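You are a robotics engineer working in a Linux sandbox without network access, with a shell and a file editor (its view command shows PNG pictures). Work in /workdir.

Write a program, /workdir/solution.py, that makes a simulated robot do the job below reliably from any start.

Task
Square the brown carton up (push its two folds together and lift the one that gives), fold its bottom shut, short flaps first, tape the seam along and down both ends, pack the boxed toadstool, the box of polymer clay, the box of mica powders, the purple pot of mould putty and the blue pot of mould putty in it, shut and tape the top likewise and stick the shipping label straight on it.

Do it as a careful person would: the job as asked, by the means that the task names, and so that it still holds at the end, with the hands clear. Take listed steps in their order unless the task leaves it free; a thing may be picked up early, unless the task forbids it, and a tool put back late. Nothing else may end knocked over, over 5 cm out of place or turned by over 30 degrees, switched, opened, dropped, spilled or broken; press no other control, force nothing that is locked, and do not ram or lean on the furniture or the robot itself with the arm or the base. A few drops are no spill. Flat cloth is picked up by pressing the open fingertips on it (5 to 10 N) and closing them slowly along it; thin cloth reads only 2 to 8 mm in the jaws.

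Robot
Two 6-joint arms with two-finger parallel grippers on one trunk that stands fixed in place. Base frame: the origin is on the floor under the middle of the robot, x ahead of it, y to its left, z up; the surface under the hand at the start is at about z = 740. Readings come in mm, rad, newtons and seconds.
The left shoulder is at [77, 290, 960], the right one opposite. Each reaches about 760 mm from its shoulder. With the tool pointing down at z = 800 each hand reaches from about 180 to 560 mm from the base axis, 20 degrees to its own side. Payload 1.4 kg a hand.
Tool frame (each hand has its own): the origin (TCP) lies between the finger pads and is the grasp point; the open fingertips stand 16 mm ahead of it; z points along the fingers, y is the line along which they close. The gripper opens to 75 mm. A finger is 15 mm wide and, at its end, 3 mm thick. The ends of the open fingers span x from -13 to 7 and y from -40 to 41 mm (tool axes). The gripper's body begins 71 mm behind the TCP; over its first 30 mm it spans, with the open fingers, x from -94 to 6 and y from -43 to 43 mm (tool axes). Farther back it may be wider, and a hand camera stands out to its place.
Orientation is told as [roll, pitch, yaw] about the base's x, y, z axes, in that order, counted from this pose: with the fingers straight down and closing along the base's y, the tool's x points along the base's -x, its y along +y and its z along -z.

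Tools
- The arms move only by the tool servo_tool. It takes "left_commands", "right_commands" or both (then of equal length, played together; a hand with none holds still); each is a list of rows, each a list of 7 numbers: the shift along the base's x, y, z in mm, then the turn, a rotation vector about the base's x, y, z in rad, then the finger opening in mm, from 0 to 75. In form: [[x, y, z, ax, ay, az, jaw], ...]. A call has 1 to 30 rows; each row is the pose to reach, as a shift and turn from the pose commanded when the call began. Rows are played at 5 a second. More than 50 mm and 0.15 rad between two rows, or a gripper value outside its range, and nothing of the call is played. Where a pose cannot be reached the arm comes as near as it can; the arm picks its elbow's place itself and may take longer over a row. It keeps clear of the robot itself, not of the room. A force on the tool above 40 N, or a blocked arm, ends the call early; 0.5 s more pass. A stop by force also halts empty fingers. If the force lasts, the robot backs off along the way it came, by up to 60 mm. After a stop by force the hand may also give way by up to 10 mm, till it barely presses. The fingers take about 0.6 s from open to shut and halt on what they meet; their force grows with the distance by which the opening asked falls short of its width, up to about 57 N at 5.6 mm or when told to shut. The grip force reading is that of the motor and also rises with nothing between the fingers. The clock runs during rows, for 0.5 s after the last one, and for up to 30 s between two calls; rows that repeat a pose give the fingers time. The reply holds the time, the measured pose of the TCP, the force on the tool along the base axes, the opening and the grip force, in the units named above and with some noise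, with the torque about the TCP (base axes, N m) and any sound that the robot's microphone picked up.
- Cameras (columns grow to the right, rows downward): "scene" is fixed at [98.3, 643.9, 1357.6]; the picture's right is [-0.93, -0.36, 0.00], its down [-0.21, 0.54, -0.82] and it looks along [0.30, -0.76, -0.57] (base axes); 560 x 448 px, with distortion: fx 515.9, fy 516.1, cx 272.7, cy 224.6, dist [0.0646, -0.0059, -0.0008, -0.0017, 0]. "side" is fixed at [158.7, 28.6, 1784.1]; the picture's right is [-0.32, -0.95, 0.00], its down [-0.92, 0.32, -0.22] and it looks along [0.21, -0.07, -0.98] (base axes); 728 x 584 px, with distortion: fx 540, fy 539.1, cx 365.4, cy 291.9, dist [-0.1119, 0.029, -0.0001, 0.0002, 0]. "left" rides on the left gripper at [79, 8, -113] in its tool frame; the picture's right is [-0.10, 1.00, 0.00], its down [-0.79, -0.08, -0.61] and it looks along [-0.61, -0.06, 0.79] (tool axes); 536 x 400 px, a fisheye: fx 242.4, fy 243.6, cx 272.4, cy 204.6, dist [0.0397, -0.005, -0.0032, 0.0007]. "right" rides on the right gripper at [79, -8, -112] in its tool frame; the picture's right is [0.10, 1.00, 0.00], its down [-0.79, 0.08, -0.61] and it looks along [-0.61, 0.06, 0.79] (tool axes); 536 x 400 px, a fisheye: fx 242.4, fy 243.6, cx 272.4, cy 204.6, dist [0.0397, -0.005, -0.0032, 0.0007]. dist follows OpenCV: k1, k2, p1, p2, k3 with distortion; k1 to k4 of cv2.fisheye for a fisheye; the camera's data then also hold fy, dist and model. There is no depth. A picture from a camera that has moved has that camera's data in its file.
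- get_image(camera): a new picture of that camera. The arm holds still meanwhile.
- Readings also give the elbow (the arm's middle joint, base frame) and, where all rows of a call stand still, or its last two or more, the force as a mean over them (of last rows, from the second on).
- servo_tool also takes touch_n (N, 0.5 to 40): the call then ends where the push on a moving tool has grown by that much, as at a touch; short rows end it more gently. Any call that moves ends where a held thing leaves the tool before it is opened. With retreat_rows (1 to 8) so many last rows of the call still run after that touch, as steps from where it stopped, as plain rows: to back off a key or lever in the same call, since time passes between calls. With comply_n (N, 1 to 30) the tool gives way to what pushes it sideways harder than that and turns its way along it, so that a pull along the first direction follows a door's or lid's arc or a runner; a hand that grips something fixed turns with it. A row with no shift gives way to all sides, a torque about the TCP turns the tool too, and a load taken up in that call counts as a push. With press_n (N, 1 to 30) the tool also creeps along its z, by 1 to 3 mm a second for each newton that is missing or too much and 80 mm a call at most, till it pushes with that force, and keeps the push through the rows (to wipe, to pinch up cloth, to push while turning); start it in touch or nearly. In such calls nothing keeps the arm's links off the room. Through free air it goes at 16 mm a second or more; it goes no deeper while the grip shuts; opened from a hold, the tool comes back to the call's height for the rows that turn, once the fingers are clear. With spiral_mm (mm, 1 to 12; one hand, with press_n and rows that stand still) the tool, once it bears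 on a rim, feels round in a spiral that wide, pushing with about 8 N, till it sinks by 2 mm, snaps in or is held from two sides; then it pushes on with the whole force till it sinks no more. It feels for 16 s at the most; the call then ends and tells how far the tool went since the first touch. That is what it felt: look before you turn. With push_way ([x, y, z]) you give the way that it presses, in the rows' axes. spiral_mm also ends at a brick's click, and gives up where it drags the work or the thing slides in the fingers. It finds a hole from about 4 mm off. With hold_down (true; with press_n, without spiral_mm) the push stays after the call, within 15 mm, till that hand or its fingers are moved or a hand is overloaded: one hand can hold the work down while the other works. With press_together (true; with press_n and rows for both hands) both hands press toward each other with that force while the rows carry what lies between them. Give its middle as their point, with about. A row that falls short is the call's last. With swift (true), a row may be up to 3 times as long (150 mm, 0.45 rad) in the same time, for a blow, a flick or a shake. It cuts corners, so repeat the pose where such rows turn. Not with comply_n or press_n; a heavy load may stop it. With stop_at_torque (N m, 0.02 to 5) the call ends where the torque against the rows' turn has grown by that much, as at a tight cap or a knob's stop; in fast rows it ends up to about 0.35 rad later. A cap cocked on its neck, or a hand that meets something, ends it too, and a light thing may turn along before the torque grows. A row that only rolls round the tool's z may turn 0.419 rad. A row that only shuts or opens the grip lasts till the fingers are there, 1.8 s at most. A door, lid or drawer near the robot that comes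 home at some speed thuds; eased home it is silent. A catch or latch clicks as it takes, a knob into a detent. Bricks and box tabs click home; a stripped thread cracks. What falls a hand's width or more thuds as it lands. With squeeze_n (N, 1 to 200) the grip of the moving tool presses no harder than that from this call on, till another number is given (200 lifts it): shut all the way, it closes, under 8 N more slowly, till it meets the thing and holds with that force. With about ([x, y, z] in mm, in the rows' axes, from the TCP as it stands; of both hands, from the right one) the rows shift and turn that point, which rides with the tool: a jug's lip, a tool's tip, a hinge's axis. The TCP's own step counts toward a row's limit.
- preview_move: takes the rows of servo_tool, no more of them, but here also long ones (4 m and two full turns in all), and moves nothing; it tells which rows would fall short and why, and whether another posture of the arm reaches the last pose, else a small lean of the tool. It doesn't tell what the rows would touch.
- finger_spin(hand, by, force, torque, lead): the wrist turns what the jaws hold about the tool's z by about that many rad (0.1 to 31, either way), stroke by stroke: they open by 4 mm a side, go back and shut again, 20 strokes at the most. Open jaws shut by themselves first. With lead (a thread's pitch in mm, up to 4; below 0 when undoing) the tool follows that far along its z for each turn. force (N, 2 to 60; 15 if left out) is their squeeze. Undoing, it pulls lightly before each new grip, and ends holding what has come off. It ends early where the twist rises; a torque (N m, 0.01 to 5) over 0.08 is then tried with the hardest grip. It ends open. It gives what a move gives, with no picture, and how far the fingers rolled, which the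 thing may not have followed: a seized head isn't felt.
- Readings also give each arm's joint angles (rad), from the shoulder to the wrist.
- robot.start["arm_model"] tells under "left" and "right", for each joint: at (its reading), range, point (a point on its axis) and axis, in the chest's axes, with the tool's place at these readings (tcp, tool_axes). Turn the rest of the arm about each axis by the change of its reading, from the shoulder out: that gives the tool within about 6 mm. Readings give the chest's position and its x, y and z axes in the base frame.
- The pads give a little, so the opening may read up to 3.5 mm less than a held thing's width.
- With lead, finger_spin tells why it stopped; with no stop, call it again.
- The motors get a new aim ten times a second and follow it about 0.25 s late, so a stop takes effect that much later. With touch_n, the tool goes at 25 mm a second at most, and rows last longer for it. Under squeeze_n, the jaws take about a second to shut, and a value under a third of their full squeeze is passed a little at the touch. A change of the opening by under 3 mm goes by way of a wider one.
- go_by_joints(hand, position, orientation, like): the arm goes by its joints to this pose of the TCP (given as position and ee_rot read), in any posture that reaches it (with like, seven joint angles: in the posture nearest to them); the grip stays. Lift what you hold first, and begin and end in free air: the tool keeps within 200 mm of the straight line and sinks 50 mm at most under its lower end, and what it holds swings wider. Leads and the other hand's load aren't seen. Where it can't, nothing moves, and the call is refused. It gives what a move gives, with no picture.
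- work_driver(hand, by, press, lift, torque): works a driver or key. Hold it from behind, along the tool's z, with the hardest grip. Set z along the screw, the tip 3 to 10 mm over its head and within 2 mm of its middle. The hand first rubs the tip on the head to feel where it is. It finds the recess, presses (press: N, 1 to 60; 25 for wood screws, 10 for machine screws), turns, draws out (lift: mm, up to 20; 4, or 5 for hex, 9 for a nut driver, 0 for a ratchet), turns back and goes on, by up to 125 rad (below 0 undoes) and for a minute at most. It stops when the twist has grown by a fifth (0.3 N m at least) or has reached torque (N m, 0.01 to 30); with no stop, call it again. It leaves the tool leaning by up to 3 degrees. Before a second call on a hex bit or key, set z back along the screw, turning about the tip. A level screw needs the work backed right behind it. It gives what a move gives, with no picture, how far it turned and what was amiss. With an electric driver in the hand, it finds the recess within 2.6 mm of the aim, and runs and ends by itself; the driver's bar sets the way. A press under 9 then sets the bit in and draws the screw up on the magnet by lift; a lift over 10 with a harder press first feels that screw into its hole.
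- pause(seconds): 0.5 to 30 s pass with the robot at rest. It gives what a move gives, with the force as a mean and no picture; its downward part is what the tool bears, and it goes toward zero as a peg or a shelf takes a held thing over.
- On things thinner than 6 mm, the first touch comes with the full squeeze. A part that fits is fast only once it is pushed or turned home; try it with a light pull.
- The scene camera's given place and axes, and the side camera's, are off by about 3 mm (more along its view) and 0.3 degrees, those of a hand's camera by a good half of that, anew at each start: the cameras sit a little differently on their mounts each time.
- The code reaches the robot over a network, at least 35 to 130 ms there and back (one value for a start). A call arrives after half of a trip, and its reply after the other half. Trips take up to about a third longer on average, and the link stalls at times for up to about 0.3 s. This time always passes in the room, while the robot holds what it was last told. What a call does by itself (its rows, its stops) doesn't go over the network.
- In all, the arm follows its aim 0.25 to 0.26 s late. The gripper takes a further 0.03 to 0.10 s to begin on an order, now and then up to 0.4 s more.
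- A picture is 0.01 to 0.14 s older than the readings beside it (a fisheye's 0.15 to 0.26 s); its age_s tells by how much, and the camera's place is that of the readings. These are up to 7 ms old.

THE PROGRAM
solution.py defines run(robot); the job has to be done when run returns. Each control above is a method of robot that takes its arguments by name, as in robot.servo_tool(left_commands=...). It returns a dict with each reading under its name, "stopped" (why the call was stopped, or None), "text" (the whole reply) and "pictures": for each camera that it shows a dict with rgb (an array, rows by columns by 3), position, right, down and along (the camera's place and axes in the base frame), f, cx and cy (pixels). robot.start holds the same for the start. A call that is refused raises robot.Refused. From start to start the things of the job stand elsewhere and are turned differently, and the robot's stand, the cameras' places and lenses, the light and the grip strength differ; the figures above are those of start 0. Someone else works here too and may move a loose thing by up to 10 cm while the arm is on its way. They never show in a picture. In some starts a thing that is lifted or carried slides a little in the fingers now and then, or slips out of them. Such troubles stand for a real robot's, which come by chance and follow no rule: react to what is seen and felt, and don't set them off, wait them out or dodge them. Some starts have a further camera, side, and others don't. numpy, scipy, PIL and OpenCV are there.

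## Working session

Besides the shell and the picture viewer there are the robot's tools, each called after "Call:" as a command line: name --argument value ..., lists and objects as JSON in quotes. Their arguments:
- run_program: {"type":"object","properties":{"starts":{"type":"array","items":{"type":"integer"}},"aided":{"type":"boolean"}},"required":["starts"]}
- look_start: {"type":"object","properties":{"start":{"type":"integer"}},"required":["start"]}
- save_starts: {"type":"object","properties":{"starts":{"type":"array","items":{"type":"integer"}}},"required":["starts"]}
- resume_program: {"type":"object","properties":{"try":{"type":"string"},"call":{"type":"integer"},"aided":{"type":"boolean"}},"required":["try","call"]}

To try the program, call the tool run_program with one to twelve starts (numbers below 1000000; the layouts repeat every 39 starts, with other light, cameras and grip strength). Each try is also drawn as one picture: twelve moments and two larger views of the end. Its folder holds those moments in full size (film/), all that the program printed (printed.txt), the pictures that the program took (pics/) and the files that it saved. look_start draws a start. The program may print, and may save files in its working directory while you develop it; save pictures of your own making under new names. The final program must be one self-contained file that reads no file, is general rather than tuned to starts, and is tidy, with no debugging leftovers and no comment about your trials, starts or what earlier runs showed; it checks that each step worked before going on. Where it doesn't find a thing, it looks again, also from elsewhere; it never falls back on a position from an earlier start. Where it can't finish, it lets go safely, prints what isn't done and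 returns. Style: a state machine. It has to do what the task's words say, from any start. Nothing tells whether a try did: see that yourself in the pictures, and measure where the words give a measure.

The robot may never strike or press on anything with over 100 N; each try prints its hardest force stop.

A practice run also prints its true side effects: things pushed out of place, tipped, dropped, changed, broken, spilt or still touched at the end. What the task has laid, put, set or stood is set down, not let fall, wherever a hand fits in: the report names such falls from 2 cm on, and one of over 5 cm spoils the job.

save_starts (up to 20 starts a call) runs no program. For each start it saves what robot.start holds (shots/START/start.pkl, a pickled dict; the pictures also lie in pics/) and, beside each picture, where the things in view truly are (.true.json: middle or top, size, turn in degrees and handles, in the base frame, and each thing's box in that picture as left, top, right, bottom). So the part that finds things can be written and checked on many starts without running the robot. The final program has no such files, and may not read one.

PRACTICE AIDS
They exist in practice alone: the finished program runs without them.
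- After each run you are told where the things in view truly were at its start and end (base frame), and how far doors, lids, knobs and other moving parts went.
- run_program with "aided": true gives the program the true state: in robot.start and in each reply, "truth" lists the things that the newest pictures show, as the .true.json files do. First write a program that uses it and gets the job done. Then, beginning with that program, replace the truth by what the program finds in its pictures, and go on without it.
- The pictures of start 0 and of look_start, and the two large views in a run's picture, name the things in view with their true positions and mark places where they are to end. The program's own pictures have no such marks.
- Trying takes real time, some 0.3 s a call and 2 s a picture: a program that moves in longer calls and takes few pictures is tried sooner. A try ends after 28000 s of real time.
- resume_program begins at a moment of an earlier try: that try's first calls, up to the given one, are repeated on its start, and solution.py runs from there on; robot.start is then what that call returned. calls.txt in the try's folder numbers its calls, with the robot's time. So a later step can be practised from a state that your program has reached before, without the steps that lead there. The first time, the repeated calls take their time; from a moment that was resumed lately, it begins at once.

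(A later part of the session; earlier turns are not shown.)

```bash
cd /workdir && cat src/20_arm.py
```

```text
# ---------------------------------------------------------------- the arms

TIP, PAD = vec(-3, 0, 16), vec(-3, 0, 4)
# The hand as balls (x, y, z, radius) in the tool frame; a finger's y counts from its inner face.
FINGER = np.array([(-8, 2, 14, 2), (2, 2, 14, 2), (0, 3, 0, 4), (-1, 5, -15, 5), (-4, 8, -32, 8), (-8, 12, -54, 12),
                   (-20, 3, 1, 4), (-33, 4, -13, 5), (-46, 6, -28, 7), (-62, 10, -44, 10), (-83, 12, -57, 12),
                   (-18, 6, -20, 7), (-25, 10, -40, 10), (-45, 12, -55, 12)], float)
PALM = np.array([(x, y, -76, 12) for x in (-83, -58, -32, -6) for y in (-30, 30)]
                + [(-83, 0, -76, 12), (-6, 0, -76, 12), (-88, 0, -97, 12), (-45, 0, -105, 29), (-45, 0, -140, 29),
                   (-44, 0, -170, 29), (84, 8, -119, 16)] + [(x, 3 + x / 14, -121, 7) for x in range(-6, 66, 11)], float)
# What a hand carries: the thing as it lay, the point and the tool's axes of the grip in the thing's frame, and in the
# tool frame its mass (kg), where that acts, and its shape as balls.
Load = namedtuple("Load", "thing point axes mass middle balls", defaults=(None, None, None, 0.0, TIP, np.zeros((0, 4))))


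class Arm:
    """One soft arm: its calibration, its shape, and the pose that it was last sent to."""
    FRICTION = vec(4, 10, 9, 7, 8, 7) / 1000
    STIFFNESS = vec(80, 80, 80, 10, 10, 10)
    FLEX = vec(0, 0.9, 0.9, 4.6, 4, 4) / 1000
    PLAY = vec(2.5, 0.6, 0.3, 0.3, 1.3, 1) / 1000

    def __init__(self, start, side):
        self.side = side
        self.chain = self.nominal = Chain(start, side)
        self.sign, self.base = self.chain.sign, self.chain.base
        self.aside = vec(310, 470 * self.sign, 1080), turn(Z, 35 * self.sign) @ turn(Y, -40) @ DOWN
        self.offset, self.way = np.zeros(6), np.zeros(6)
        self.load, self.point, self.idle = Load(), TIP, False
        self.read(start)
        self.jaw, self.sent = self.width, self.read_pose
        self.rest_where_it_is()

    def read(self, reply):
        s = self.side
        self.q = np.array(reply[s + "_joint angles"])[Chain.JOINTS]
        self.read_pose = (np.array(reply[s + "_position"]),
                          Rotation.from_euler("xyz", reply[s + "_ee_rot"]).as_matrix() @ DOWN)
        self.force = np.array(reply[s + "_contact_force"])
        self.width = reply[s + "_grip_width"]

    def rest_where_it_is(self):
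        self.push = NO_PUSH
        self.aim = self.true_angles()
        self.p, self.R = self.pose()

    def calibrate(self, error):
        """Takes over the offsets of the six joints and the errors of the base."""
        self.aim = self.aim + error[:6] - self.offset
        self.offset, self.chain = error[:6], self.nominal.moved(error[6:])
        self.p, self.R = self.pose(self.aim)

    def torques(self, q, push):
        """Joint torques (N m) from the arm's own weight, and from its load and from what it pushes on."""
        p, R, o, axes = self.chain.forward(q)
        middles = np.array([(o[1] + o[2]) / 2, (o[2] + o[3]) / 2, (o[3] + o[4]) / 2, o[5], p + R @ vec(-44, 0, -100),
                            p + R @ self.load.middle, p + R @ self.point])
        forces = np.vstack([np.outer([1.3, 1.0, 0.45, 0.4, 0.6, self.load.mass], -9.8 * Z), -push])
        each = (np.cross(middles[:, None] - o, forces[:, None]) * axes).sum(-1) / 1000
        return np.tril(each[:5], 1).sum(0), each[5:].sum(0)

    def true_angles(self):
        return self.q + self.offset + self.FLEX * sum(self.torques(self.q, self.push)) - self.PLAY * self.way

    def pose(self, q=None):
        """Where the steered point truly is, and the tool's axes."""
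        p, R = self.chain.forward(self.true_angles() if q is None else q)[:2]
        return p + R @ self.point, R

    def steer(self, point):
        """Make this point of the tool frame the one that waypoints refer to."""
        self.p, self.point = self.p + self.R @ (point - self.point), point

    def carry(self, thing, point, axes):
        """From now on a thing is in the hand; the steered point and the tool's axes are given in the thing's frame."""
        balls = np.column_stack([self.point + (thing.balls[:, :3] - point) @ axes, thing.balls[:, 3]])
        self.load = Load(thing, point, axes, thing.mass, self.point + (thing.balance - point) @ axes, balls)

    def angles(self, p, R):
        return self.chain.inverse(p - R @ self.point, R)

    def slack(self, q):
        return self.chain.slack(q - self.offset)

    def eased(self, p, R):
        """The tool's axes, tilted no more than it takes to reach a place."""
        return NUDGES[np.minimum(self.slack(self.angles(p, NUDGES @ R)), 0).argmax()] @ R

    def strain(self, q, push):
        """How far a push bends the arm; from 1 on, the robot takes it for blocked at the end of a call."""
        p, R = self.chain.forward(np.array([q, q - self.torques(q, push)[1] / self.STIFFNESS]))[:2]
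        return max(norm(p[0] - p[1]) / 100, norm(rotvec(R[0] @ R[1].T)) / 0.3)

    def command(self, q, push):
        """The pose to send so that the arm truly comes to these angles and pushes there with that force."""
        self.way = np.clip(self.way + (q - self.aim) / 0.004, -1, 1)
        self.aim = q
        own, outer = self.torques(q, push)
        q = q - self.offset - self.FLEX * (own + outer) + (self.FRICTION + self.PLAY) * self.way - outer / self.STIFFNESS
        return self.nominal.forward(np.clip(q, self.chain.low - 0.02, self.chain.high + 0.02))[:2]

    def hand_balls(self, jaw):
        finger = FINGER + vec(0, jaw / 2, 0, 0)
        return np.vstack([finger, finger * vec(1, -1, 1, 1), PALM * vec(1, self.sign, 1, 1), self.load.balls])

    def balls(self, q=None, jaw=None):
        """Centres and radii of balls that fill the hand, its load and the arm."""
        p, R, o, axes = self.chain.forward(self.aim if q is None else q)
        hand = self.hand_balls(self.width if jaw is None else jaw)
        shoulder, elbow, pitch, wrist = np.moveaxis(o[..., 1:5, :], -2, 0)
        side = self.sign * axes[..., 4, :]
        crank = elbow + 0.24 * np.cross(pitch - elbow, axes[..., 2, :])
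        limb = ([(wrist + 62 * side, 39), ((wrist + pitch) / 2 + 35 * side, 38), (pitch, 42), (elbow, 48)]
                + [(crank + t * (pitch - crank), 36) for t in (0, 0.2, 0.4, 0.6, 0.8)]
                + [(shoulder + t * (elbow - shoulder), 38) for t in (0.55, 0.78)])
        centres = np.concatenate([p[..., None, :] + hand[:, :3] @ np.swapaxes(R, -1, -2),
                                  np.stack([c for c, _ in limb], -2)], -2)
        return centres, np.r_[hand[:, 3], [r for _, r in limb]]

    def room_wanted(self):
        """The gap that each ball should keep: little at the fingertips, whose place is best known."""
        hand = self.hand_balls(0)
        return np.r_[np.clip(0.15 * norm(hand[:, :3] - self.point), 3, 16), np.full(11, 22)]

    def rate(self, points, axes, jaw, blocks, touched=(), others=None):
        """Rates strokes, given as points (T, 3) or (N, T, 3) and tool axes (N, T, 3, 3): 1 is roomy, 0 just possible.

        The balls at the steered point may meet the touched blocks. others are balls (T, M, 3) with their radii."""
        q = self.angles(points, axes)
        score = self.slack(q).min(-1) / 0.25
        able = np.flatnonzero(score > 0)
        score[score <= 0] -= 100
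        if len(able):
            centres, radii = self.balls(q[able], jaw)
            wanted = self.room_wanted()
            gap = gaps(centres, radii, blocks)
            far = wanted > 3
            gap[..., far] = np.minimum(gap[..., far], gaps(centres[..., far, :], radii[far], touched))
            if others is not None:
                gap = np.minimum(gap, gaps_between(centres, radii, *others) - 12)
            score[able] = np.minimum(score[able], (gap / wanted).min((-1, -2)))
        return np.minimum(score, 0.9 + 0.1 * score)

    def route(self, goal, jaw, blocks, others):
        """Joint angles to pass on the way to a goal so that the arm keeps clear; None if there are none."""
        start, steps = self.aim, np.linspace(0, 1, 9)[:, None]
        weights = vec(450, 450, 400, 260, 200, 120)

        def gap(q):
            centres, radii = self.balls(q, jaw)
            return np.minimum(gaps(centres, radii, blocks), gaps_between(centres, radii, *others) - 12)

        at_ends = gap(np.array([start, goal]))

        def cost(vias):
            nodes = np.concatenate([np.tile(start, (len(vias), 1, 1)), vias, np.tile(goal, (len(vias), 1, 1))], 1)
            legs = np.diff(nodes, axis=1)
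            q = (nodes[:, :-1, None] + steps * legs[:, :, None]).reshape(len(vias), -1, 6)
            wanted = np.minimum(at_ends[0] + 0.1 * norm((q - start) * weights)[..., None] - 2,
                                at_ends[1] + 0.1 * norm((q - goal) * weights)[..., None] - 2)
            lack = np.maximum(np.minimum(wanted, 28) - gap(q), 0).max(-1)
            return norm(legs * weights).sum(-1) + 60 * lack.max(-1) + 10 * lack.sum(-1), lack.max(-1)

        best = np.array([(2 * start + goal) / 3, (start + 2 * goal) / 3])
        (least,), (lack,) = cost(best[None])
        ends = [self.pose(q) for q in (start, goal)]
        for attempt, spread in enumerate((110, 80, 50, 30, 20, 150, 60, 30, 15)):
            if lack < 1 or (attempt == 5 and lack < 12):
                break
            vias = best + RANDOM.normal(size=(50, 2, 6)) * spread / weights * (RANDOM.random((50, 2, 1)) < 0.8)
            if attempt == 0:
                raised = [[self.angles(p + up * Z - back * R[:, 2], R) for p, R in ends]
                          for up in (0, 50, 100, 160, 230) for back in (0, 60, 130)]
                vias = np.concatenate([vias, raised])
            vias = np.clip(vias, self.chain.low + self.offset, self.chain.high + self.offset)
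            costs, lacks = cost(vias)
            k = costs.argmin()
            if costs[k] < least:
                best, least, lack = vias[k], costs[k], lacks[k]
        return [*best, goal] if lack < 24 else None


class Rig:
    """Both arms, moved together."""

    def __init__(self, robot):
        self.robot, self.heard = robot, ""
        self.left, self.right = self.arms = [Arm(robot.start, s) for s in ("left", "right")]

    def other(self, arm):
        return self.right if arm is self.left else self.left

    def take(self, reply):
        for arm in self.arms:
            arm.read(reply)
        self.heard += "".join(line for line in reply["text"].splitlines() if line.startswith("heard"))
        return reply

    def wait(self, seconds):
        self.take(self.robot.pause(seconds=seconds))

    def move(self, paths, speed=100, spin=0.5):
        """Straight moves. paths maps arms to waypoints (place, axes, jaw, push); what is None or left out stays."""
        rows = {arm: [] for arm in paths}
        last = {arm: (arm.p, arm.R, arm.jaw, arm.push) for arm in paths}
        for i in range(max(map(len, paths.values()))):
            goals, count = {}, 1
            for arm, path in paths.items():
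                given = tuple(path[min(i, len(path) - 1)]) + (None,) * 4
                goal = goals[arm] = [old if new is None else new for old, new in zip(last[arm], given)]
                goal[1] = arm.eased(*goal[:2])
                if i >= len(path) - 1:
                    goal[3] = goal[3] / max(1, arm.strain(arm.angles(*goal[:2]), goal[3]) / 0.85)
                count = max(count, math.ceil(5 * max(norm(goal[0] - last[arm][0]) / speed,
                                                     norm(rotvec(goal[1] @ last[arm][1].T)) / spin,
                                                     norm(goal[3] - last[arm][3]) / 6)))
            for arm, (p, R, jaw, push) in goals.items():
                p0, R0, jaw0, push0 = last[arm]
                for t in np.arange(1, count + 1) / count:
                    q = arm.angles(p0 + t * (p - p0), rot(t * rotvec(R @ R0.T)) @ R0)
                    if arm.slack(q) < -0.08:
                        raise Trouble(f"the {arm.side} hand cannot reach {p.round()}")
                    rows[arm].append((q, jaw0 + t * (jaw - jaw0), push0 + t * (push - push0)))
            last = goals
        self.play(rows)

    def follow(self, arm, route, jaw, speed):
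        """Takes an arm through a list of joint angles."""
        rows, q0 = [], arm.aim
        for q in route:
            count = math.ceil(5 * max(norm(arm.pose(q)[0] - arm.pose(q0)[0]) / speed, norm(q - q0) * 250 / speed, 0.1))
            rows += [(q0 + t * (q - q0), jaw if rows else arm.jaw, NO_PUSH) for t in np.arange(1, count + 1) / count]
            q0 = q
        self.play({arm: rows})

    def play(self, rows):
        """Plays rows (joint angles, jaw, push), cut into calls that the robot accepts."""
        arms = list(rows)
        queue = list(zip(*[[arm.command(q, push) + (arm.strain(q, push), jaw) for q, jaw, push in rows[arm]]
                           for arm in arms]))
        for arm in arms:
            q, arm.jaw, arm.push = rows[arm][-1]
            (arm.p, arm.R), arm.idle = arm.pose(q), False
        fine, before = [], [arm.sent for arm in arms]
        while queue:
            steps = [(row[0] - p, rotvec(row[1] @ R.T)) for row, (p, R) in zip(queue[0], before)]
            if any(norm(shift) > 48 or norm(twist) > 0.14 for shift, twist in steps):
                queue.insert(0, [(p + shift / 2, rot(twist / 2) @ R, *row[2:])
                                 for (shift, twist), (p, R), row in zip(steps, before, queue[0])])
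            else:
                fine.append(queue.pop(0))
                before = [row[:2] for row in fine[-1]]
        while fine:
            count = next((i for i, pair in enumerate(fine) if i == 30
                          or any(norm(rotvec(row[1] @ arm.sent[1].T)) > 1.2 for row, arm in zip(pair, arms))), len(fine))
            if count < len(fine):
                count = next((i for i in range(count, 0, -1) if all(row[2] < 0.8 for row in fine[i - 1])), count)
            batch, fine = fine[:count], fine[count:]
            reply = self.take(self.robot.servo_tool(**{
                arm.side + "_commands": [np.r_[p - arm.sent[0], rotvec(R @ arm.sent[1].T), np.clip(jaw, 0, 75)].tolist()
                                         for p, R, _, jaw in column] for arm, column in zip(arms, zip(*batch))}))
            for arm, row in zip(arms, batch[-1]):
                arm.sent = row[:2]
            note(self, reply, batch[-1])  # DEBUG
            if reply["stopped"] or "out of reach" in reply["text"]:
                for arm in arms:
                    self.halt(arm, reply)
                raise Trouble(reply["stopped"] or "a pose is out of reach")

    def halt(self, arm, reply):
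        """After a call that ended early, makes the pose that an arm has got to the commanded one."""
        arm.sent = arm.read_pose
        if "commanded pose is now the measured" not in reply["text"]:
            with suppress(self.robot.Refused):
                self.take(self.robot.go_by_joints(hand=arm.side, **{
                    name: list(reply[f"{arm.side}_{reading}"])
                    for name, reading in (("position", "position"), ("orientation", "ee_rot"), ("like", "joint angles"))}))
        arm.rest_where_it_is()
```

```bash
cd /workdir && cat src/30_things.py
```

```text
# ---------------------------------------------------------------- the things of the job

TABLE = 740.0
SIDES = LEFT, RIGHT, FAR, NEAR = "left", "right", "far", "near"
LYING, BOTTOM_UP, ON_ITS_BACK, UPRIGHT = 0, 90, 180, 270
DARK, TEAL, BROWN, ORANGE, YELLOW, RED, GREEN, BLUE, PURPLE, WHITE, UNSEEN = range(11)
TRUNK = [Block(DARK, (0, 0, 790), (334, 940, 200)), Block(DARK, (0, 0, 1200), (70, 70, 700)),
         Drum(DARK, (60, 300, 890), (140, 140, 200)), Drum(DARK, (60, -300, 890), (140, 140, 200))]
UNEXPLORED = [Block(DARK, (600, 0, TABLE), (1000, 2000, 200))]


@dataclass(eq=False)
class Thing:
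    """Something of known shape. PARTS lists its solids: kind, colour, middle, size and orientation in its own frame."""
    x: float = 0.0
    y: float = 0.0
    heading: float = 0.0
    level: float = TABLE
    pitch: float = 0.0
    roll: float = 0.0
    posture: np.ndarray = field(default_factory=LEVEL.copy)
    PARTS = ()
    name = ""

    @cached_property
    def axes(self):
        return turn(Z, self.heading) @ turn(Y, self.pitch) @ turn(X, self.roll) @ self.posture

    @property
    def origin(self):
        return vec(self.x, self.y, self.level)

    middle = origin

    def at(self, point):
        return self.origin + point @ self.axes.T

    def close_to(self, other):
        return norm(self.origin - other.origin) < 12 and cos(self.heading - other.heading) > cos(8)

    def solids(self, parts):
        axes = self.axes
        return [kind(colour, self.at(middle), size, axes @ own) for kind, colour, middle, size, own in parts]

    def looks(self):
        """The solids by which it is recognised."""
        return self.solids(self.PARTS)

    def blocks(self):
        """The solids that the arms keep clear of."""
        return self.looks()

    def bulk(self):
        """The solids by which it is searched for."""
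        return self.looks()

    def postures(self):
        """The ways in which it may lie after a mishap, each with the turns to be tried."""
        return [(self, range(0, 360, 8))]


class Table(Thing):
    """The table top, from its front left corner on."""
    PARTS = [(Block, TEAL, (330, -440, -0.5), (660, 880, 1), LEVEL)]

    def blocks(self):
        return self.solids([(Block, TEAL, (500, -900, -100), (1000, 1800, 200), LEVEL)])

    def margin(self, points):
        """How far points lie within its edges."""
        ahead, left, _ = np.moveaxis((points - self.origin) @ self.axes, -1, 0)
        return np.minimum(ahead, 440 - abs(left + 440))

    def bears(self, points):
        return self.margin(points) > 0


class Leaflet(Thing):
    """The instructions on their stand."""
    PARTS = [(Block, WHITE, (-29, 0, 132.5), (2, 420, 297), turn(Y, 27))]


class Printer(Thing):
    """The label printer, from the middle of the label on it; the label's free end points against the heading."""
    PARTS = [(Block, DARK, (30.6, 0, 36), (108, 118, 72), LEVEL), (Block, WHITE, (0, 0, 75), (115.5, 76.8, 0.5), LEVEL)]
    name = "label printer"

    def blocks(self):
        return self.solids([(Block, DARK, (26, 0, 37), (118, 120, 74), LEVEL)])


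class Label(Thing):
    PARTS = [(Block, WHITE, (0, 0, 0), (115.5, 76.8, 0.5), LEVEL)]
    name, mass, balance = "label", 0.0, 0 * Z
    balls = np.array([(x, y, -10, 25) for x in (0, 40) for y in (-20, 20)], float)


@dataclass(eq=False)
class Carton(Thing):
    """The opened carton, with the angle between its walls and how far the four flaps at its upper end are folded in.
    Its axes point toward its left end, toward its bottom, and across."""
    corner: float = 90.0
    left: float = 0.0
    right: float = 0.0
    far: float = 0.0
    near: float = 0.0
    name = "carton"

    @property
    def middle(self):
        below = 127 if self.roll < ON_ITS_BACK else 52.5
        return vec(self.x, self.y, TABLE + (75 * sin(self.corner) + 3.5) * abs(cos(self.roll)) + below * abs(sin(self.roll)))

    @property
    def up(self):
        """The direction toward the end that is worked on."""
        return self.axes[:, 1] * (1 if self.roll < ON_ITS_BACK else -1)

    @property
    def across(self):
        """The direction of the short walls."""
        return self.axes @ vec(-cos(self.corner), 0, sin(self.corner)) * (1 if self.roll < ON_ITS_BACK else -1)

    def frame(self):
        """The middle of the upper end, the direction toward the left end, and that toward the far side."""
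        t = self.axes[:, 0]
        return self.middle + 50.5 * Z, t, np.cross(t, Z)

    def side(self, k):
        """A wall's middle, its outward normal and its width."""
        t, bottom, _ = self.axes.T
        offset, along, width = (107 * t, self.across, 154) if k in (LEFT, RIGHT) else (77 * self.across, t, 214)
        offset = offset if k in (LEFT, FAR) else -offset
        out = np.cross(along, bottom)
        return self.middle + offset, out * np.sign(out @ offset), width

    def on_flap(self, k, angle, radius, gap=0.0):
        """A point on the middle line of an upper flap at that angle, and the flap's outward normal."""
        (middle, out, _), up = self.side(k), self.up
        normal = out * cos(angle) + up * sin(angle)
        hinge = middle + (47 if k in (LEFT, RIGHT) else 50.5) * up
        return hinge + radius * (up * cos(angle) - out * sin(angle)) + gap * normal, normal

    def walls(self):
        up, ends = self.up, (-127 if self.roll < ON_ITS_BACK else -50.5, 50.5)
        return [Block(BROWN, middle + np.mean(ends) * up, (4, np.ptp(ends), width),
                      np.column_stack([out, up, np.cross(out, up)])) for middle, out, width in map(self.side, SIDES)]

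    def body(self):
        return self.walls() + [Block(BROWN, self.middle, (170, 101, 120), self.axes)]

    def flap(self, k, angle=None):
        middle, normal = self.on_flap(k, getattr(self, k) if angle is None else angle, 38)
        _, out, width = self.side(k)
        along = np.cross(self.up, out)
        return Block(BROWN, middle, (4, width - 6, 76), np.column_stack([normal, along, np.cross(normal, along)]))

    def looks(self):
        return self.walls() + [self.flap(k) for k in SIDES]

    def blocks(self):
        return self.looks() + self.body()[4:]

    def bulk(self):
        low, high = -127 if self.roll < ON_ITS_BACK else -50.5, 50.5 + 76 * cos(max(self.far, self.near))
        return [Block(BROWN, self.middle + (low + high) / 2 * self.up + s * self.across,
                      (217, high - low, 53 * sin(self.corner)), self.axes) for s in (-52, 0, 52)]

    def postures(self):
        if self.roll == LYING:
            poses = [Flat(self.x, self.y, self.heading), *[replace(self, corner=a) for a in (25, 50, 78)]]
        elif self.roll == BOTTOM_UP:
            poses = [self, Carton(self.x, self.y, self.heading, corner=self.corner)]
        else:
            poses = [replace(self, roll=UPRIGHT), replace(self, roll=ON_ITS_BACK), replace(self.shut(), roll=BOTTOM_UP)]
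        return [(pose, range(-90, 90, 6)) for pose in poses]

    def with_flap(self, k, angle):
        return replace(self, **{k: angle})

    def flattened(self):
        x, y, _ = self.at((75 * cos(self.corner) - 75) * X)
        return Flat(x, y, self.heading)

    def shut(self):
        return replace(self, **dict.fromkeys(SIDES, 90))

    def sheared(self, corner, held):
        """What it becomes when the angle between its walls changes while one wall stays."""
        x, y, _ = self.middle + self.side(held)[0] - replace(self, corner=corner).side(held)[0]
        return replace(self, x=x, y=y, corner=corner)

    def on_the_way(self, goal, count):
        return [replace(self, **{name: getattr(self, name) * (1 - s) + getattr(goal, name) * s
                                 for name in ("x", "y", "heading", "roll")}) for s in np.linspace(0, 1, count)]


class Flat(Thing):
    """The carton as it lies flat."""
    PARTS = [(Block, BROWN, (along, 0, height), size, turn(Y, slope))
             for along, height, slope, width, length in ((75, 2.4, 0, 210, 252.4), (-75, 11.2, 0, 210, 252.4),
                                                         (105, 8.6, 2, 150, 245.2), (-105, 5.1, 2, 150, 245.2))
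             for size in ((width, 101, 3.5), (width - 8, length, 3.5))]
    name, corner = "carton", 0

    def blocks(self):
        return self.solids([(Block, BROWN, (0, 0, 6), (362, 253, 12), LEVEL)])

    def postures(self):
        return self.opened(0).postures()

    def flattened(self):
        return self

    def opened(self, corner):
        """What it becomes when its right fold is raised."""
        x, y, _ = self.at((75 - 75 * cos(corner)) * X)
        return Carton(x, y, self.heading, corner=corner)


class Gun(Thing):
    """The tape gun on its side. Its frame has the origin under the roll's middle, x along the handle toward the nose."""
    PARTS = [(Drum, ORANGE, (0, 0, 28.7), (108, 108, 48.5), LEVEL), (Drum, RED, (0, 0, 28.7), (75.7, 75.7, 51), LEVEL),
             (Block, RED, (-124, -27, 28), (128, 20.5, 29), LEVEL)]
    GRIP, ROLLER = vec(-92, -27, 26.7), vec(105, -60, 28)
    name, width, leeway, mass, balance = "tape gun", 22, 43, 0.45, vec(-19, -12, 29)
    balls = np.array([(105, -60, 29, 27), (65, -40, 29, 27), (0, 0, 29, 58), (-130, -27, 29, 20), (-178, -27, 29, 20)], float)

    def blocks(self):
        return self.solids(self.PARTS[::2] + [(Block, DARK, (75, -44, 29), (92, 26, 58), turn(Z, -28))])


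@dataclass(eq=False)
class Item(Thing):
    """A thing to be packed."""
    name: str = ""
    colour: int = RED
    size: tuple = ()
    leeway, mass, balance = 24, 0.1, 20 * Z

    @property
    def width(self):
        return self.size[1]

    @property
    def balls(self):
        return np.array([(0, 0, self.size[2] - 15, self.size[0] / 2)])

    @property
    def round(self):
        return self.size[0] == self.size[1]

    @property
    def top(self):
        return vec(self.x, self.y, self.level + self.size[2])

    def looks(self):
        middle = self.top - self.size[2] / 2 * Z
        if self.colour in (BLUE, PURPLE):
            return [Drum(self.colour, middle, sorted(self.size)[::-1], self.axes @ turn(X, 0 if self.round else 90))]
        return [Block(self.colour, middle, self.size, self.axes)]

    def postures(self):
        low, wide, long = sorted(self.size)
        poses = [replace(self, size=size) for size in dict.fromkeys(((long, wide, low), (long, low, wide), (wide, low, long)))]
        return [(pose, (0,) if pose.round else range(0, 180, 10)) for pose in poses]


GOODS = [Item(name="box of polymer clay", colour=GREEN, size=(62, 54, 34)),
         Item(name="boxed toadstool", colour=RED, size=(72, 52, 42)),
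         Item(name="box of mica powders", colour=YELLOW, size=(76, 36, 32)),
         Item(name="purple pot of mould putty", colour=PURPLE, size=(54, 54, 42)),
         Item(name="blue pot of mould putty", colour=BLUE, size=(54, 54, 42))]
```

```bash
cd /workdir && cat src/40_eyes.py
```

```text
# ---------------------------------------------------------------- seeing

# Typical tints: the logarithms of red and of blue over green, in light that gives the table the first teal.
TINTS = {DARK: [(0, 0), (0.03, -0.07), (-0.08, 0.06)], TEAL: [(-0.2, -0.04), (-0.15, -0.05)],
         BROWN: [(0.13, -0.23), (0.18, -0.3), (0.26, -0.42)], ORANGE: [(0.35, -0.7), (0.4, -0.62), (0.48, -0.9)],
         YELLOW: [(0.19, -1), (0.13, -0.7), (0.08, -0.5)], RED: [(0.8, -0.15), (0.45, -0.08)],
         GREEN: [(-0.5, -0.45), (-0.3, -0.28)], BLUE: [(-0.55, 0.4), (-0.3, 0.27)], PURPLE: [(0.32, 0.55), (0.17, 0.3)]}
Matches = namedtuple("Matches", "index pixels normals due")


def sample(image, pixels, outside=0):
    """An image's values at pixels (rows, columns, 2)."""
    way = cv2.INTER_NEAREST if image.dtype == np.uint8 else cv2.INTER_LINEAR
    return cv2.remap(image, pixels.astype(np.float32), None, way, borderValue=outside)


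class Camera:
    """A camera's lens and mount. error corrects the mount (mm, rad) and, for a hand's camera, its arm."""

    def __init__(self, name, picture, arm=None):
        self.name, self.arm = name, arm
        self.f, self.centre = vec(picture["f"], picture.get("fy", picture["f"])), vec(picture["cx"], picture["cy"])
        self.dist = np.r_[picture.get("dist", []), np.zeros(5)][:5]
        self.fisheye = picture.get("model") == "fisheye"
        self.light = vec(0, 0, 4.6)
        p = vec(*picture["position"])
        R = Rotation.from_matrix(np.column_stack([picture[k] for k in ("right", "down", "along")])).as_matrix()
        if arm:
            tcp, axes = arm.read_pose
            self.mount = axes.T @ (p - tcp), axes.T @ R
            self.spread = np.repeat((1.5, 0.003, 0.025, 0.045, 8, 0.012), (3, 3, 3, 3, 3, 2))
            self.jitter = np.repeat((0.2, 0.0003, 0.001, 0.0015, 1e-6, 1e-6), (3, 3, 3, 3, 3, 2))
        else:
            self.mount = p, R
            self.spread, self.jitter = np.repeat((3, 0.005), 3), np.repeat((0.2, 0.0003), 3)
        self.error = np.zeros(len(self.spread))
        self.shape = picture["rgb"].shape[1::-1]
        self.grid = self.rays(np.mgrid[1.5:self.shape[0]:4, 1.5:self.shape[1]:4].T)

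    def place(self, q, error):
        """The camera's place and axes for joint angles without their offsets."""
        p, R = self.mount
        p, R = p + R @ error[:3], R @ rot(error[3:6])
        if self.arm:
            tcp, axes = self.arm.nominal.moved(error[12:]).forward(q + error[6:12])[:2]
            return tcp + axes @ p, axes @ R
        return p, R

    def pixels(self, points):
        """Where points of the camera's frame appear; far outside the picture for what the lens cannot see."""
        k, r = self.dist, norm(points[..., :2])[..., None] + 1e-9
        angle = np.arctan2(r, points[..., 2:])
        if self.fisheye:
            flat = points[..., :2] / r * angle * np.polyval(np.r_[k[3::-1], 1], angle ** 2)
        else:
            flat = points[..., :2] / r * np.tan(np.minimum(angle, 1))
            square = (flat ** 2).sum(-1, keepdims=True)
            flat = flat * (np.polyval((k[4], k[1], k[0], 1), square) + 2 * flat @ k[3:1:-1, None]) + square * k[3:1:-1]
        return np.where(angle < (1.4 if self.fisheye else 0.95), flat * self.f + self.centre, -1e4)

    def rays(self, pixels):
        flat = ((pixels - self.centre) / self.f).reshape(-1, 1, 2)
        if self.fisheye:
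            flat = cv2.fisheye.undistortPoints(flat, LEVEL, self.dist[:4])
        else:
            flat = cv2.undistortPoints(flat, LEVEL, self.dist)
        return unit(np.insert(flat.reshape(pixels.shape), 2, 1, -1))


class View:
    """One picture, sorted into colours, and the place that it was taken from."""

    def __init__(self, camera, rgb, q, balls):
        self.camera, self.q, self.slip = camera, q, np.zeros(len(camera.error))
        self.settle()
        self.rgb = cv2.GaussianBlur(np.float32(rgb), (0, 0), 0.8) + 8
        red, green, blue = np.moveaxis(np.log(self.rgb), -1, 0)
        tint = np.dstack([red - green, blue - green, (red + green + blue) / 3])
        table = tint[(norm(tint[..., :2] - camera.light[:2] - TINTS[TEAL][0]) < 0.1) & (tint[..., 2] > 3.9)]
        if len(table) > 3000:
            camera.light = np.median(table, 0) - (*TINTS[TEAL][0], 0)
        red, blue, bright = np.moveaxis(tint - np.float32(camera.light), -1, 0)
        self.colours = np.uint8(np.argmin([np.min([(red - r) ** 2 + (blue - b) ** 2 for r, b in tints], 0)
                                           for tints in TINTS.values()], 0))
        self.colours[(self.colours == DARK) & (bright > -0.15)] = WHITE
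        centres, radii = (balls[0] - self.p) @ self.R, balls[1] + 8
        apart = norm(centres) > radii + 25
        arms = (camera.grid @ centres[apart].T > np.sqrt(norm(centres[apart]) ** 2 - radii[apart] ** 2)).any(-1)
        arms, rim = (cv2.resize(np.uint8(mask), camera.shape) > 0 for mask in (arms, camera.grid[..., 2] < 0.5))
        arms = cv2.erode(np.uint8(arms & np.isin(self.colours, (DARK, WHITE))), np.ones((3, 3)))
        self.colours[rim | (cv2.dilate(arms, np.ones((7, 7))) > 0)] = UNSEEN

    def settle(self):
        self.p, self.R = self.camera.place(self.q, self.camera.error + self.slip)

    def pixels(self, points):
        return self.camera.pixels((points - self.p) @ self.R)

    def colours_at(self, points):
        return sample(self.colours, self.pixels(points.reshape(-1, *points.shape[-2:])), UNSEEN).reshape(points.shape[:-1])

    def sway(self):
        """How each of the camera's errors shifts and turns it."""
        error = self.camera.error + self.slip
        moved = [self.camera.place(self.q, error + step) for step in 1e-4 * np.eye(len(error))]
        return 1e4 * np.array([np.r_[p - self.p, (R @ self.R.T)[(2, 0, 1), (1, 2, 0)]] for p, R in moved]).T

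    def cast(self, rays, solids):
        """The colour that each ray should meet, and how far away."""
        depths = np.array([solid.entry(self.p, rays) for solid in solids] + [np.full(len(rays), 1e5)])
        return np.array([solid.colour for solid in solids] + [UNSEEN])[depths.argmin(0)], depths.min(0)

    def shows(self, points, solids):
        """Which points are in plain sight."""
        return (self.colours_at(points) != UNSEEN) & (self.cast(unit(points - self.p), solids)[1] > norm(points - self.p) - 1)

    def contrast(self, points, tangents):
        """From 0 to 1, how plainly the picture has an edge at each point in that direction."""
        pixels = self.pixels(points)
        along = unit(self.pixels(points + tangents) - pixels + 1e-9)[:, None]
        steps = np.linspace(-2, 2, 5)[:, None]
        patch = np.log([sample(self.rgb, pixels[:, None] + 2 * s * along + steps * along[..., ::-1] * (1, -1), 1).sum(-1)
                        for s in steps])
        return np.tanh(np.maximum(np.ptp(patch.mean(0), axis=1) - np.ptp(patch.mean(2), axis=0), 0) / 0.12)

    def match(self, points, tangents, colours, solids, reach):
        """Finds the picture's edges within so many pixels of where points on the edges of solids should appear."""
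        pixels = self.pixels(points)
        along = self.pixels(points + tangents) - pixels
        index = np.flatnonzero(self.shows(points, solids) & (norm(along) > 0.15))
        if not len(index):
            return Matches(index, pixels[index], pixels[index], 0)
        pixels, along, own = pixels[index], unit(along[index]), colours[index]
        normals = along[:, ::-1] * (1, -1)
        (back, back_depth), (front, front_depth) = (self.cast(self.camera.rays(pixels + s * normals) @ self.R.T, solids)
                                                    for s in (-0.3, 0.3))
        normals[front == own] *= -1
        outer = np.where(front == own, back, front)
        border = (back == own) != (front == own)
        steps = np.arange(-reach - 4, reach + 5)
        line = pixels[:, None] + steps[:, None] * normals[:, None]
        seen = sample(self.colours, line, UNSEEN)
        profile = sum(sample(self.rgb, line + s * along[:, None]) for s in (-1.5, 0, 1.5)) / 3
        slope = norm(np.gradient(profile, axis=1))[:, 3:-3]
        inside = (seen[:, :-6] == own[:, None]) | (seen[:, 1:-5] == own[:, None])
        beyond = seen[:, 6:]
        fits = inside & (beyond != own[:, None]) & (beyond != UNSEEN)
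        worth = fits * np.sqrt(slope) * (1 + (beyond == outer[:, None])) / (1 + (steps[3:-3] / reach) ** 2 / 2)
        peak = (slope * (abs(steps[3:-3] - steps[3 + worth.argmax(1), None]) <= 2)).argmax(1)
        weights = slope * (abs(steps[3:-3] - steps[3 + peak, None]) <= 2)
        weights = np.maximum(weights - 0.5 * weights.max(1, keepdims=True), 1e-9)
        found = pixels + normals * (weights @ steps[3:-3] / weights.sum(1))[:, None]
        good = border & (worth.max(1) > 1.3) & (abs(steps[3 + peak]) <= reach)
        return Matches(index[good], found[good], normals[good], (border & (good | (outer != UNSEEN))).sum())


def search(thing, views, reach, turns, allowed=None):
    """The place within reach, and the turn, at which a thing's colours agree best with the pictures."""
    step, turned = 4.0, [replace(thing, heading=thing.heading + angle) for angle in turns]
    corners = np.concatenate([solid.corners() for solid in thing.bulk()]) - (thing.x, thing.y, 0)
    size, (low, high) = int(norm(corners[:, :2]).max() / step) + 4, np.percentile(corners[:, 2], (0, 100))
    near, wide = (np.insert(step * np.mgrid[-n:n + 1, -n:n + 1].T + (thing.x, thing.y), 2, 0, -1)
                  for n in (size, size + int(reach / step)))
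    scores = 0
    for level in np.linspace(high - 1, low + 1, min(4, 1 + int((high - low) / 20))):
        seen = np.array([view.colours_at(wide + level * Z) for view in views])
        for colour in {solid.colour for solid in thing.bulk()}:
            votes = np.full(UNSEEN + 1, -1, np.float32)
            votes[[DARK, WHITE, UNSEEN, colour]] = -0.2, -0.1, 0, 1
            evidence, masks = np.float32((votes[seen].sum(0) - 0.3) / ((seen != UNSEEN).sum(0) + 1)), []
            for pose in turned:
                own = np.float32(gaps(near + level * Z, 0, [solid for solid in pose.bulk() if solid.colour == colour]) < 3)
                masks.append(own - 0.5 * (cv2.dilate(own, np.ones((7, 7))) - cv2.dilate(own, np.ones((3, 3)))))
            scores = scores + np.array([cv2.matchTemplate(evidence, mask, cv2.TM_CCORR) for mask in masks])
    places = wide[size:-size, size:-size]
    if allowed:
        scores[:, ~allowed(places)] = -np.inf
    k, i, j = np.unravel_index(scores.argmax(), scores.shape)
    return replace(turned[k], x=places[i, j, 0], y=places[i, j, 1])


def edges_of(things):
    solids = [solid for thing in things for solid in thing.looks()]
    edges = [solid.edges() for solid in solids]
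    return *all_of(edges), np.repeat([solid.colour for solid in solids], [len(points) for points, _ in edges])


def fit(things, views, scenery=(), reaches=(10, 6, 3, 2), calibrate=False, **spreads):
    """Lays the edges of things on those in the pictures. spreads tell which fields may change, and by about how much.

    Gives the things, and for each picture how many edge points were found and how many should have been."""
    free = [(i, name, spread) for i in range(len(things))
            for name, spread in {"x": 30, "y": 30, "heading": 15, **spreads}.items()]
    cameras = list(dict.fromkeys(view.camera for view in views)) if calibrate else []
    scales = [vec(*[spread for *_, spread in free])] + [c.spread for c in cameras] + [view.camera.jitter for view in views]
    cuts = np.cumsum([0] + [len(scale) for scale in scales])
    columns = {owner: slice(a, b) for owner, a, b in zip([None, *cameras, *views], cuts, cuts[1:])}
    values = np.concatenate([np.zeros(len(free))] + [c.error for c in cameras] + [view.slip for view in views])

    def changed(change):
        result = list(things)
        for (i, name, _), amount in zip(free, change):
            result[i] = replace(result[i], **{name: getattr(things[i], name) + amount})
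        return result

    for reach in reaches:
        edges = edges_of(changed(values))
        solids = [solid for thing in (*changed(values), *scenery) for solid in thing.looks()]
        matches = [view.match(*edges, solids, reach) for view in views]
        motion = np.dstack([edges_of(changed(values[:len(free)] + step))[0] - edges[0] for step in 0.01 * np.eye(len(free))])
        rows, misses = [], []
        for view, (index, pixels, normals, _) in zip(views, matches):
            points, row = edges[0][index], np.zeros((len(index), len(values)))
            slopes = ((view.pixels(points + LEVEL[:, None]) - view.pixels(points)) * normals).sum(-1).T
            row[:, columns[None]] = 100 * np.einsum("ni,nik->nk", slopes, motion[index])
            row[:, columns[view]] = -np.hstack([slopes, np.cross(points - view.p, slopes)]) @ view.sway()
            if calibrate:
                row[:, columns[view.camera]] = row[:, columns[view]]
            rows.append(row)
            misses.append(((pixels - view.pixels(points)) * normals).sum(-1))
        A, miss, prior, step = np.vstack(rows), np.concatenate(misses), np.concatenate(scales) ** -2.0, 0 * values
        for tolerance in np.geomspace(reach, 0.7, 6):
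            weights = 0.3 / (1 + ((miss - A @ step) / tolerance) ** 2)
            step = np.linalg.solve(A.T * weights @ A + np.diag(prior), A.T @ (weights * miss) - prior * values)
        values = values + step
        for camera in cameras:
            camera.error = values[columns[camera]]
        for view in views:
            view.slip = values[columns[view]]
            view.settle()
    return changed(values), np.array([((abs(miss - row @ step) < 1.5).sum(), match.due)
                                      for miss, row, match in zip(misses, rows, matches)])


def flap_angle(carton, k, views):
    """The angle at which a flap's rim and face agree best with the pictures."""
    angles = np.arange(-40, 101, 2)
    flaps = [carton.flap(k, angle) for angle in angles]
    rim = [(0, s, 1) for s in np.linspace(-0.9, 0.9, 16)] + [(0, s, r) for s in (-1, 1) for r in np.linspace(-0.4, 0.8, 4)]
    face = [(0, s, r) for s in np.linspace(-0.8, 0.8, 8) for r in (0.1, 0.5, 0.8)]
    outward = vec(1, 1, np.sign(carton.flap(k, 0).axes[:, 2] @ carton.up))
    rim, face = (np.concatenate([flap.centre + (part * outward * flap.half) @ flap.axes.T for flap in flaps]) for part in (rim, face))
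    tangents = np.concatenate([np.repeat(flap.axes.T[1:], (16, 8), 0) for flap in flaps])
    others = carton.walls() + [carton.flap(j) for j in SIDES if j != k]
    score = -abs(angles - getattr(carton, k)) / 30
    for view in views:
        votes = ((view.contrast(rim, tangents) - 0.3) * view.shows(rim, others)
                 - ~np.isin(view.colours_at(face), (BROWN, ORANGE, YELLOW)) * view.shows(face, others) * 0.5)
        score = score + votes.reshape(len(angles), -1).sum(1)
    SCORES[k] = score  # DEBUG
    return float(angles[score.argmax()])


def locate(guesses, views, scenery=(), share=0.5, **spreads):
    """Of some guesses at a thing the one that the pictures bear out best, laid on them.

    None if they show less than that share of the edges of each."""
    best, least = None, 0
    for thing in guesses:
        if isinstance(thing, Carton):
            for reaches in ((20, 12), (6, 4)):
                (thing,), _ = fit([thing], views, scenery, reaches, corner=8)
                for k in (FAR, NEAR, LEFT, RIGHT) if thing.roll in (BOTTOM_UP, UPRIGHT) else (FAR,):
                    thing = thing.with_flap(k, flap_angle(thing, k, views))
            (thing,), support = fit([thing], views, scenery, (3, 2), corner=8)
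        else:
            (thing,), support = fit([thing], views, scenery, **spreads)
        found, due = support.sum(0)
        inner = np.concatenate([0.8 * solid.edges()[0] + 0.2 * solid.centre for solid in thing.looks()])
        seen = np.array([view.colours_at(inner) for view in views])
        score = found - max(10, share * due) - 2 * due * (seen == TEAL).sum() / max((seen != UNSEEN).sum(), 1)
        SUPPORT.append('%d/%d/%d%%' % (found, due, 100 * (seen == TEAL).sum() / max((seen != UNSEEN).sum(), 1)))  # DEBUG
        if score > least:
            best, least = thing, score
    return best


class Eyes:
    """All cameras."""

    def __init__(self, rig):
        self.rig = rig
        self.cameras = {name: Camera(name, picture, getattr(rig, name, None))
                        for name, picture in rig.robot.start["pictures"].items()}

    def look(self, *arms, fixed=True):
        """New pictures from the cameras of these arms, and from the fixed ones."""
        self.rig.wait(0.5)
        balls = all_of(arm.balls(arm.true_angles()) for arm in self.rig.arms)
        return [View(camera, self.rig.robot.get_image(camera=name)["pictures"][name]["rgb"],
                     camera.arm and camera.arm.true_angles() - camera.arm.offset, balls)
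                for name, camera in self.cameras.items() if (camera.arm in arms if camera.arm else fixed)]

    def hidden(self, target, hands):
        """How far a hand at each of these places would reach into the fixed cameras' lines of sight."""
        return sum(np.maximum(190 - norm(np.cross(hands - target, unit(camera.mount[0] - target))), 0)
                   for camera in self.cameras.values() if not camera.arm)

    def vantages(self, arm, target, nearest, farthest):
        """For each of ANY_WAY a place of the hand from which its camera sees a point over the fingers, and the camera's."""
        p, R = self.cameras[arm.side].mount
        rays = unit(np.random.default_rng(0).uniform((-0.45, -0.55, 1), (0.45, -0.4, 1), (len(ANY_WAY), 3))) @ R.T
        eyes = target - np.linspace(nearest, farthest, len(rays))[:, None] * np.einsum("nij,nj->ni", ANY_WAY, rays)
        return eyes + ANY_WAY @ (arm.point - p), eyes
```

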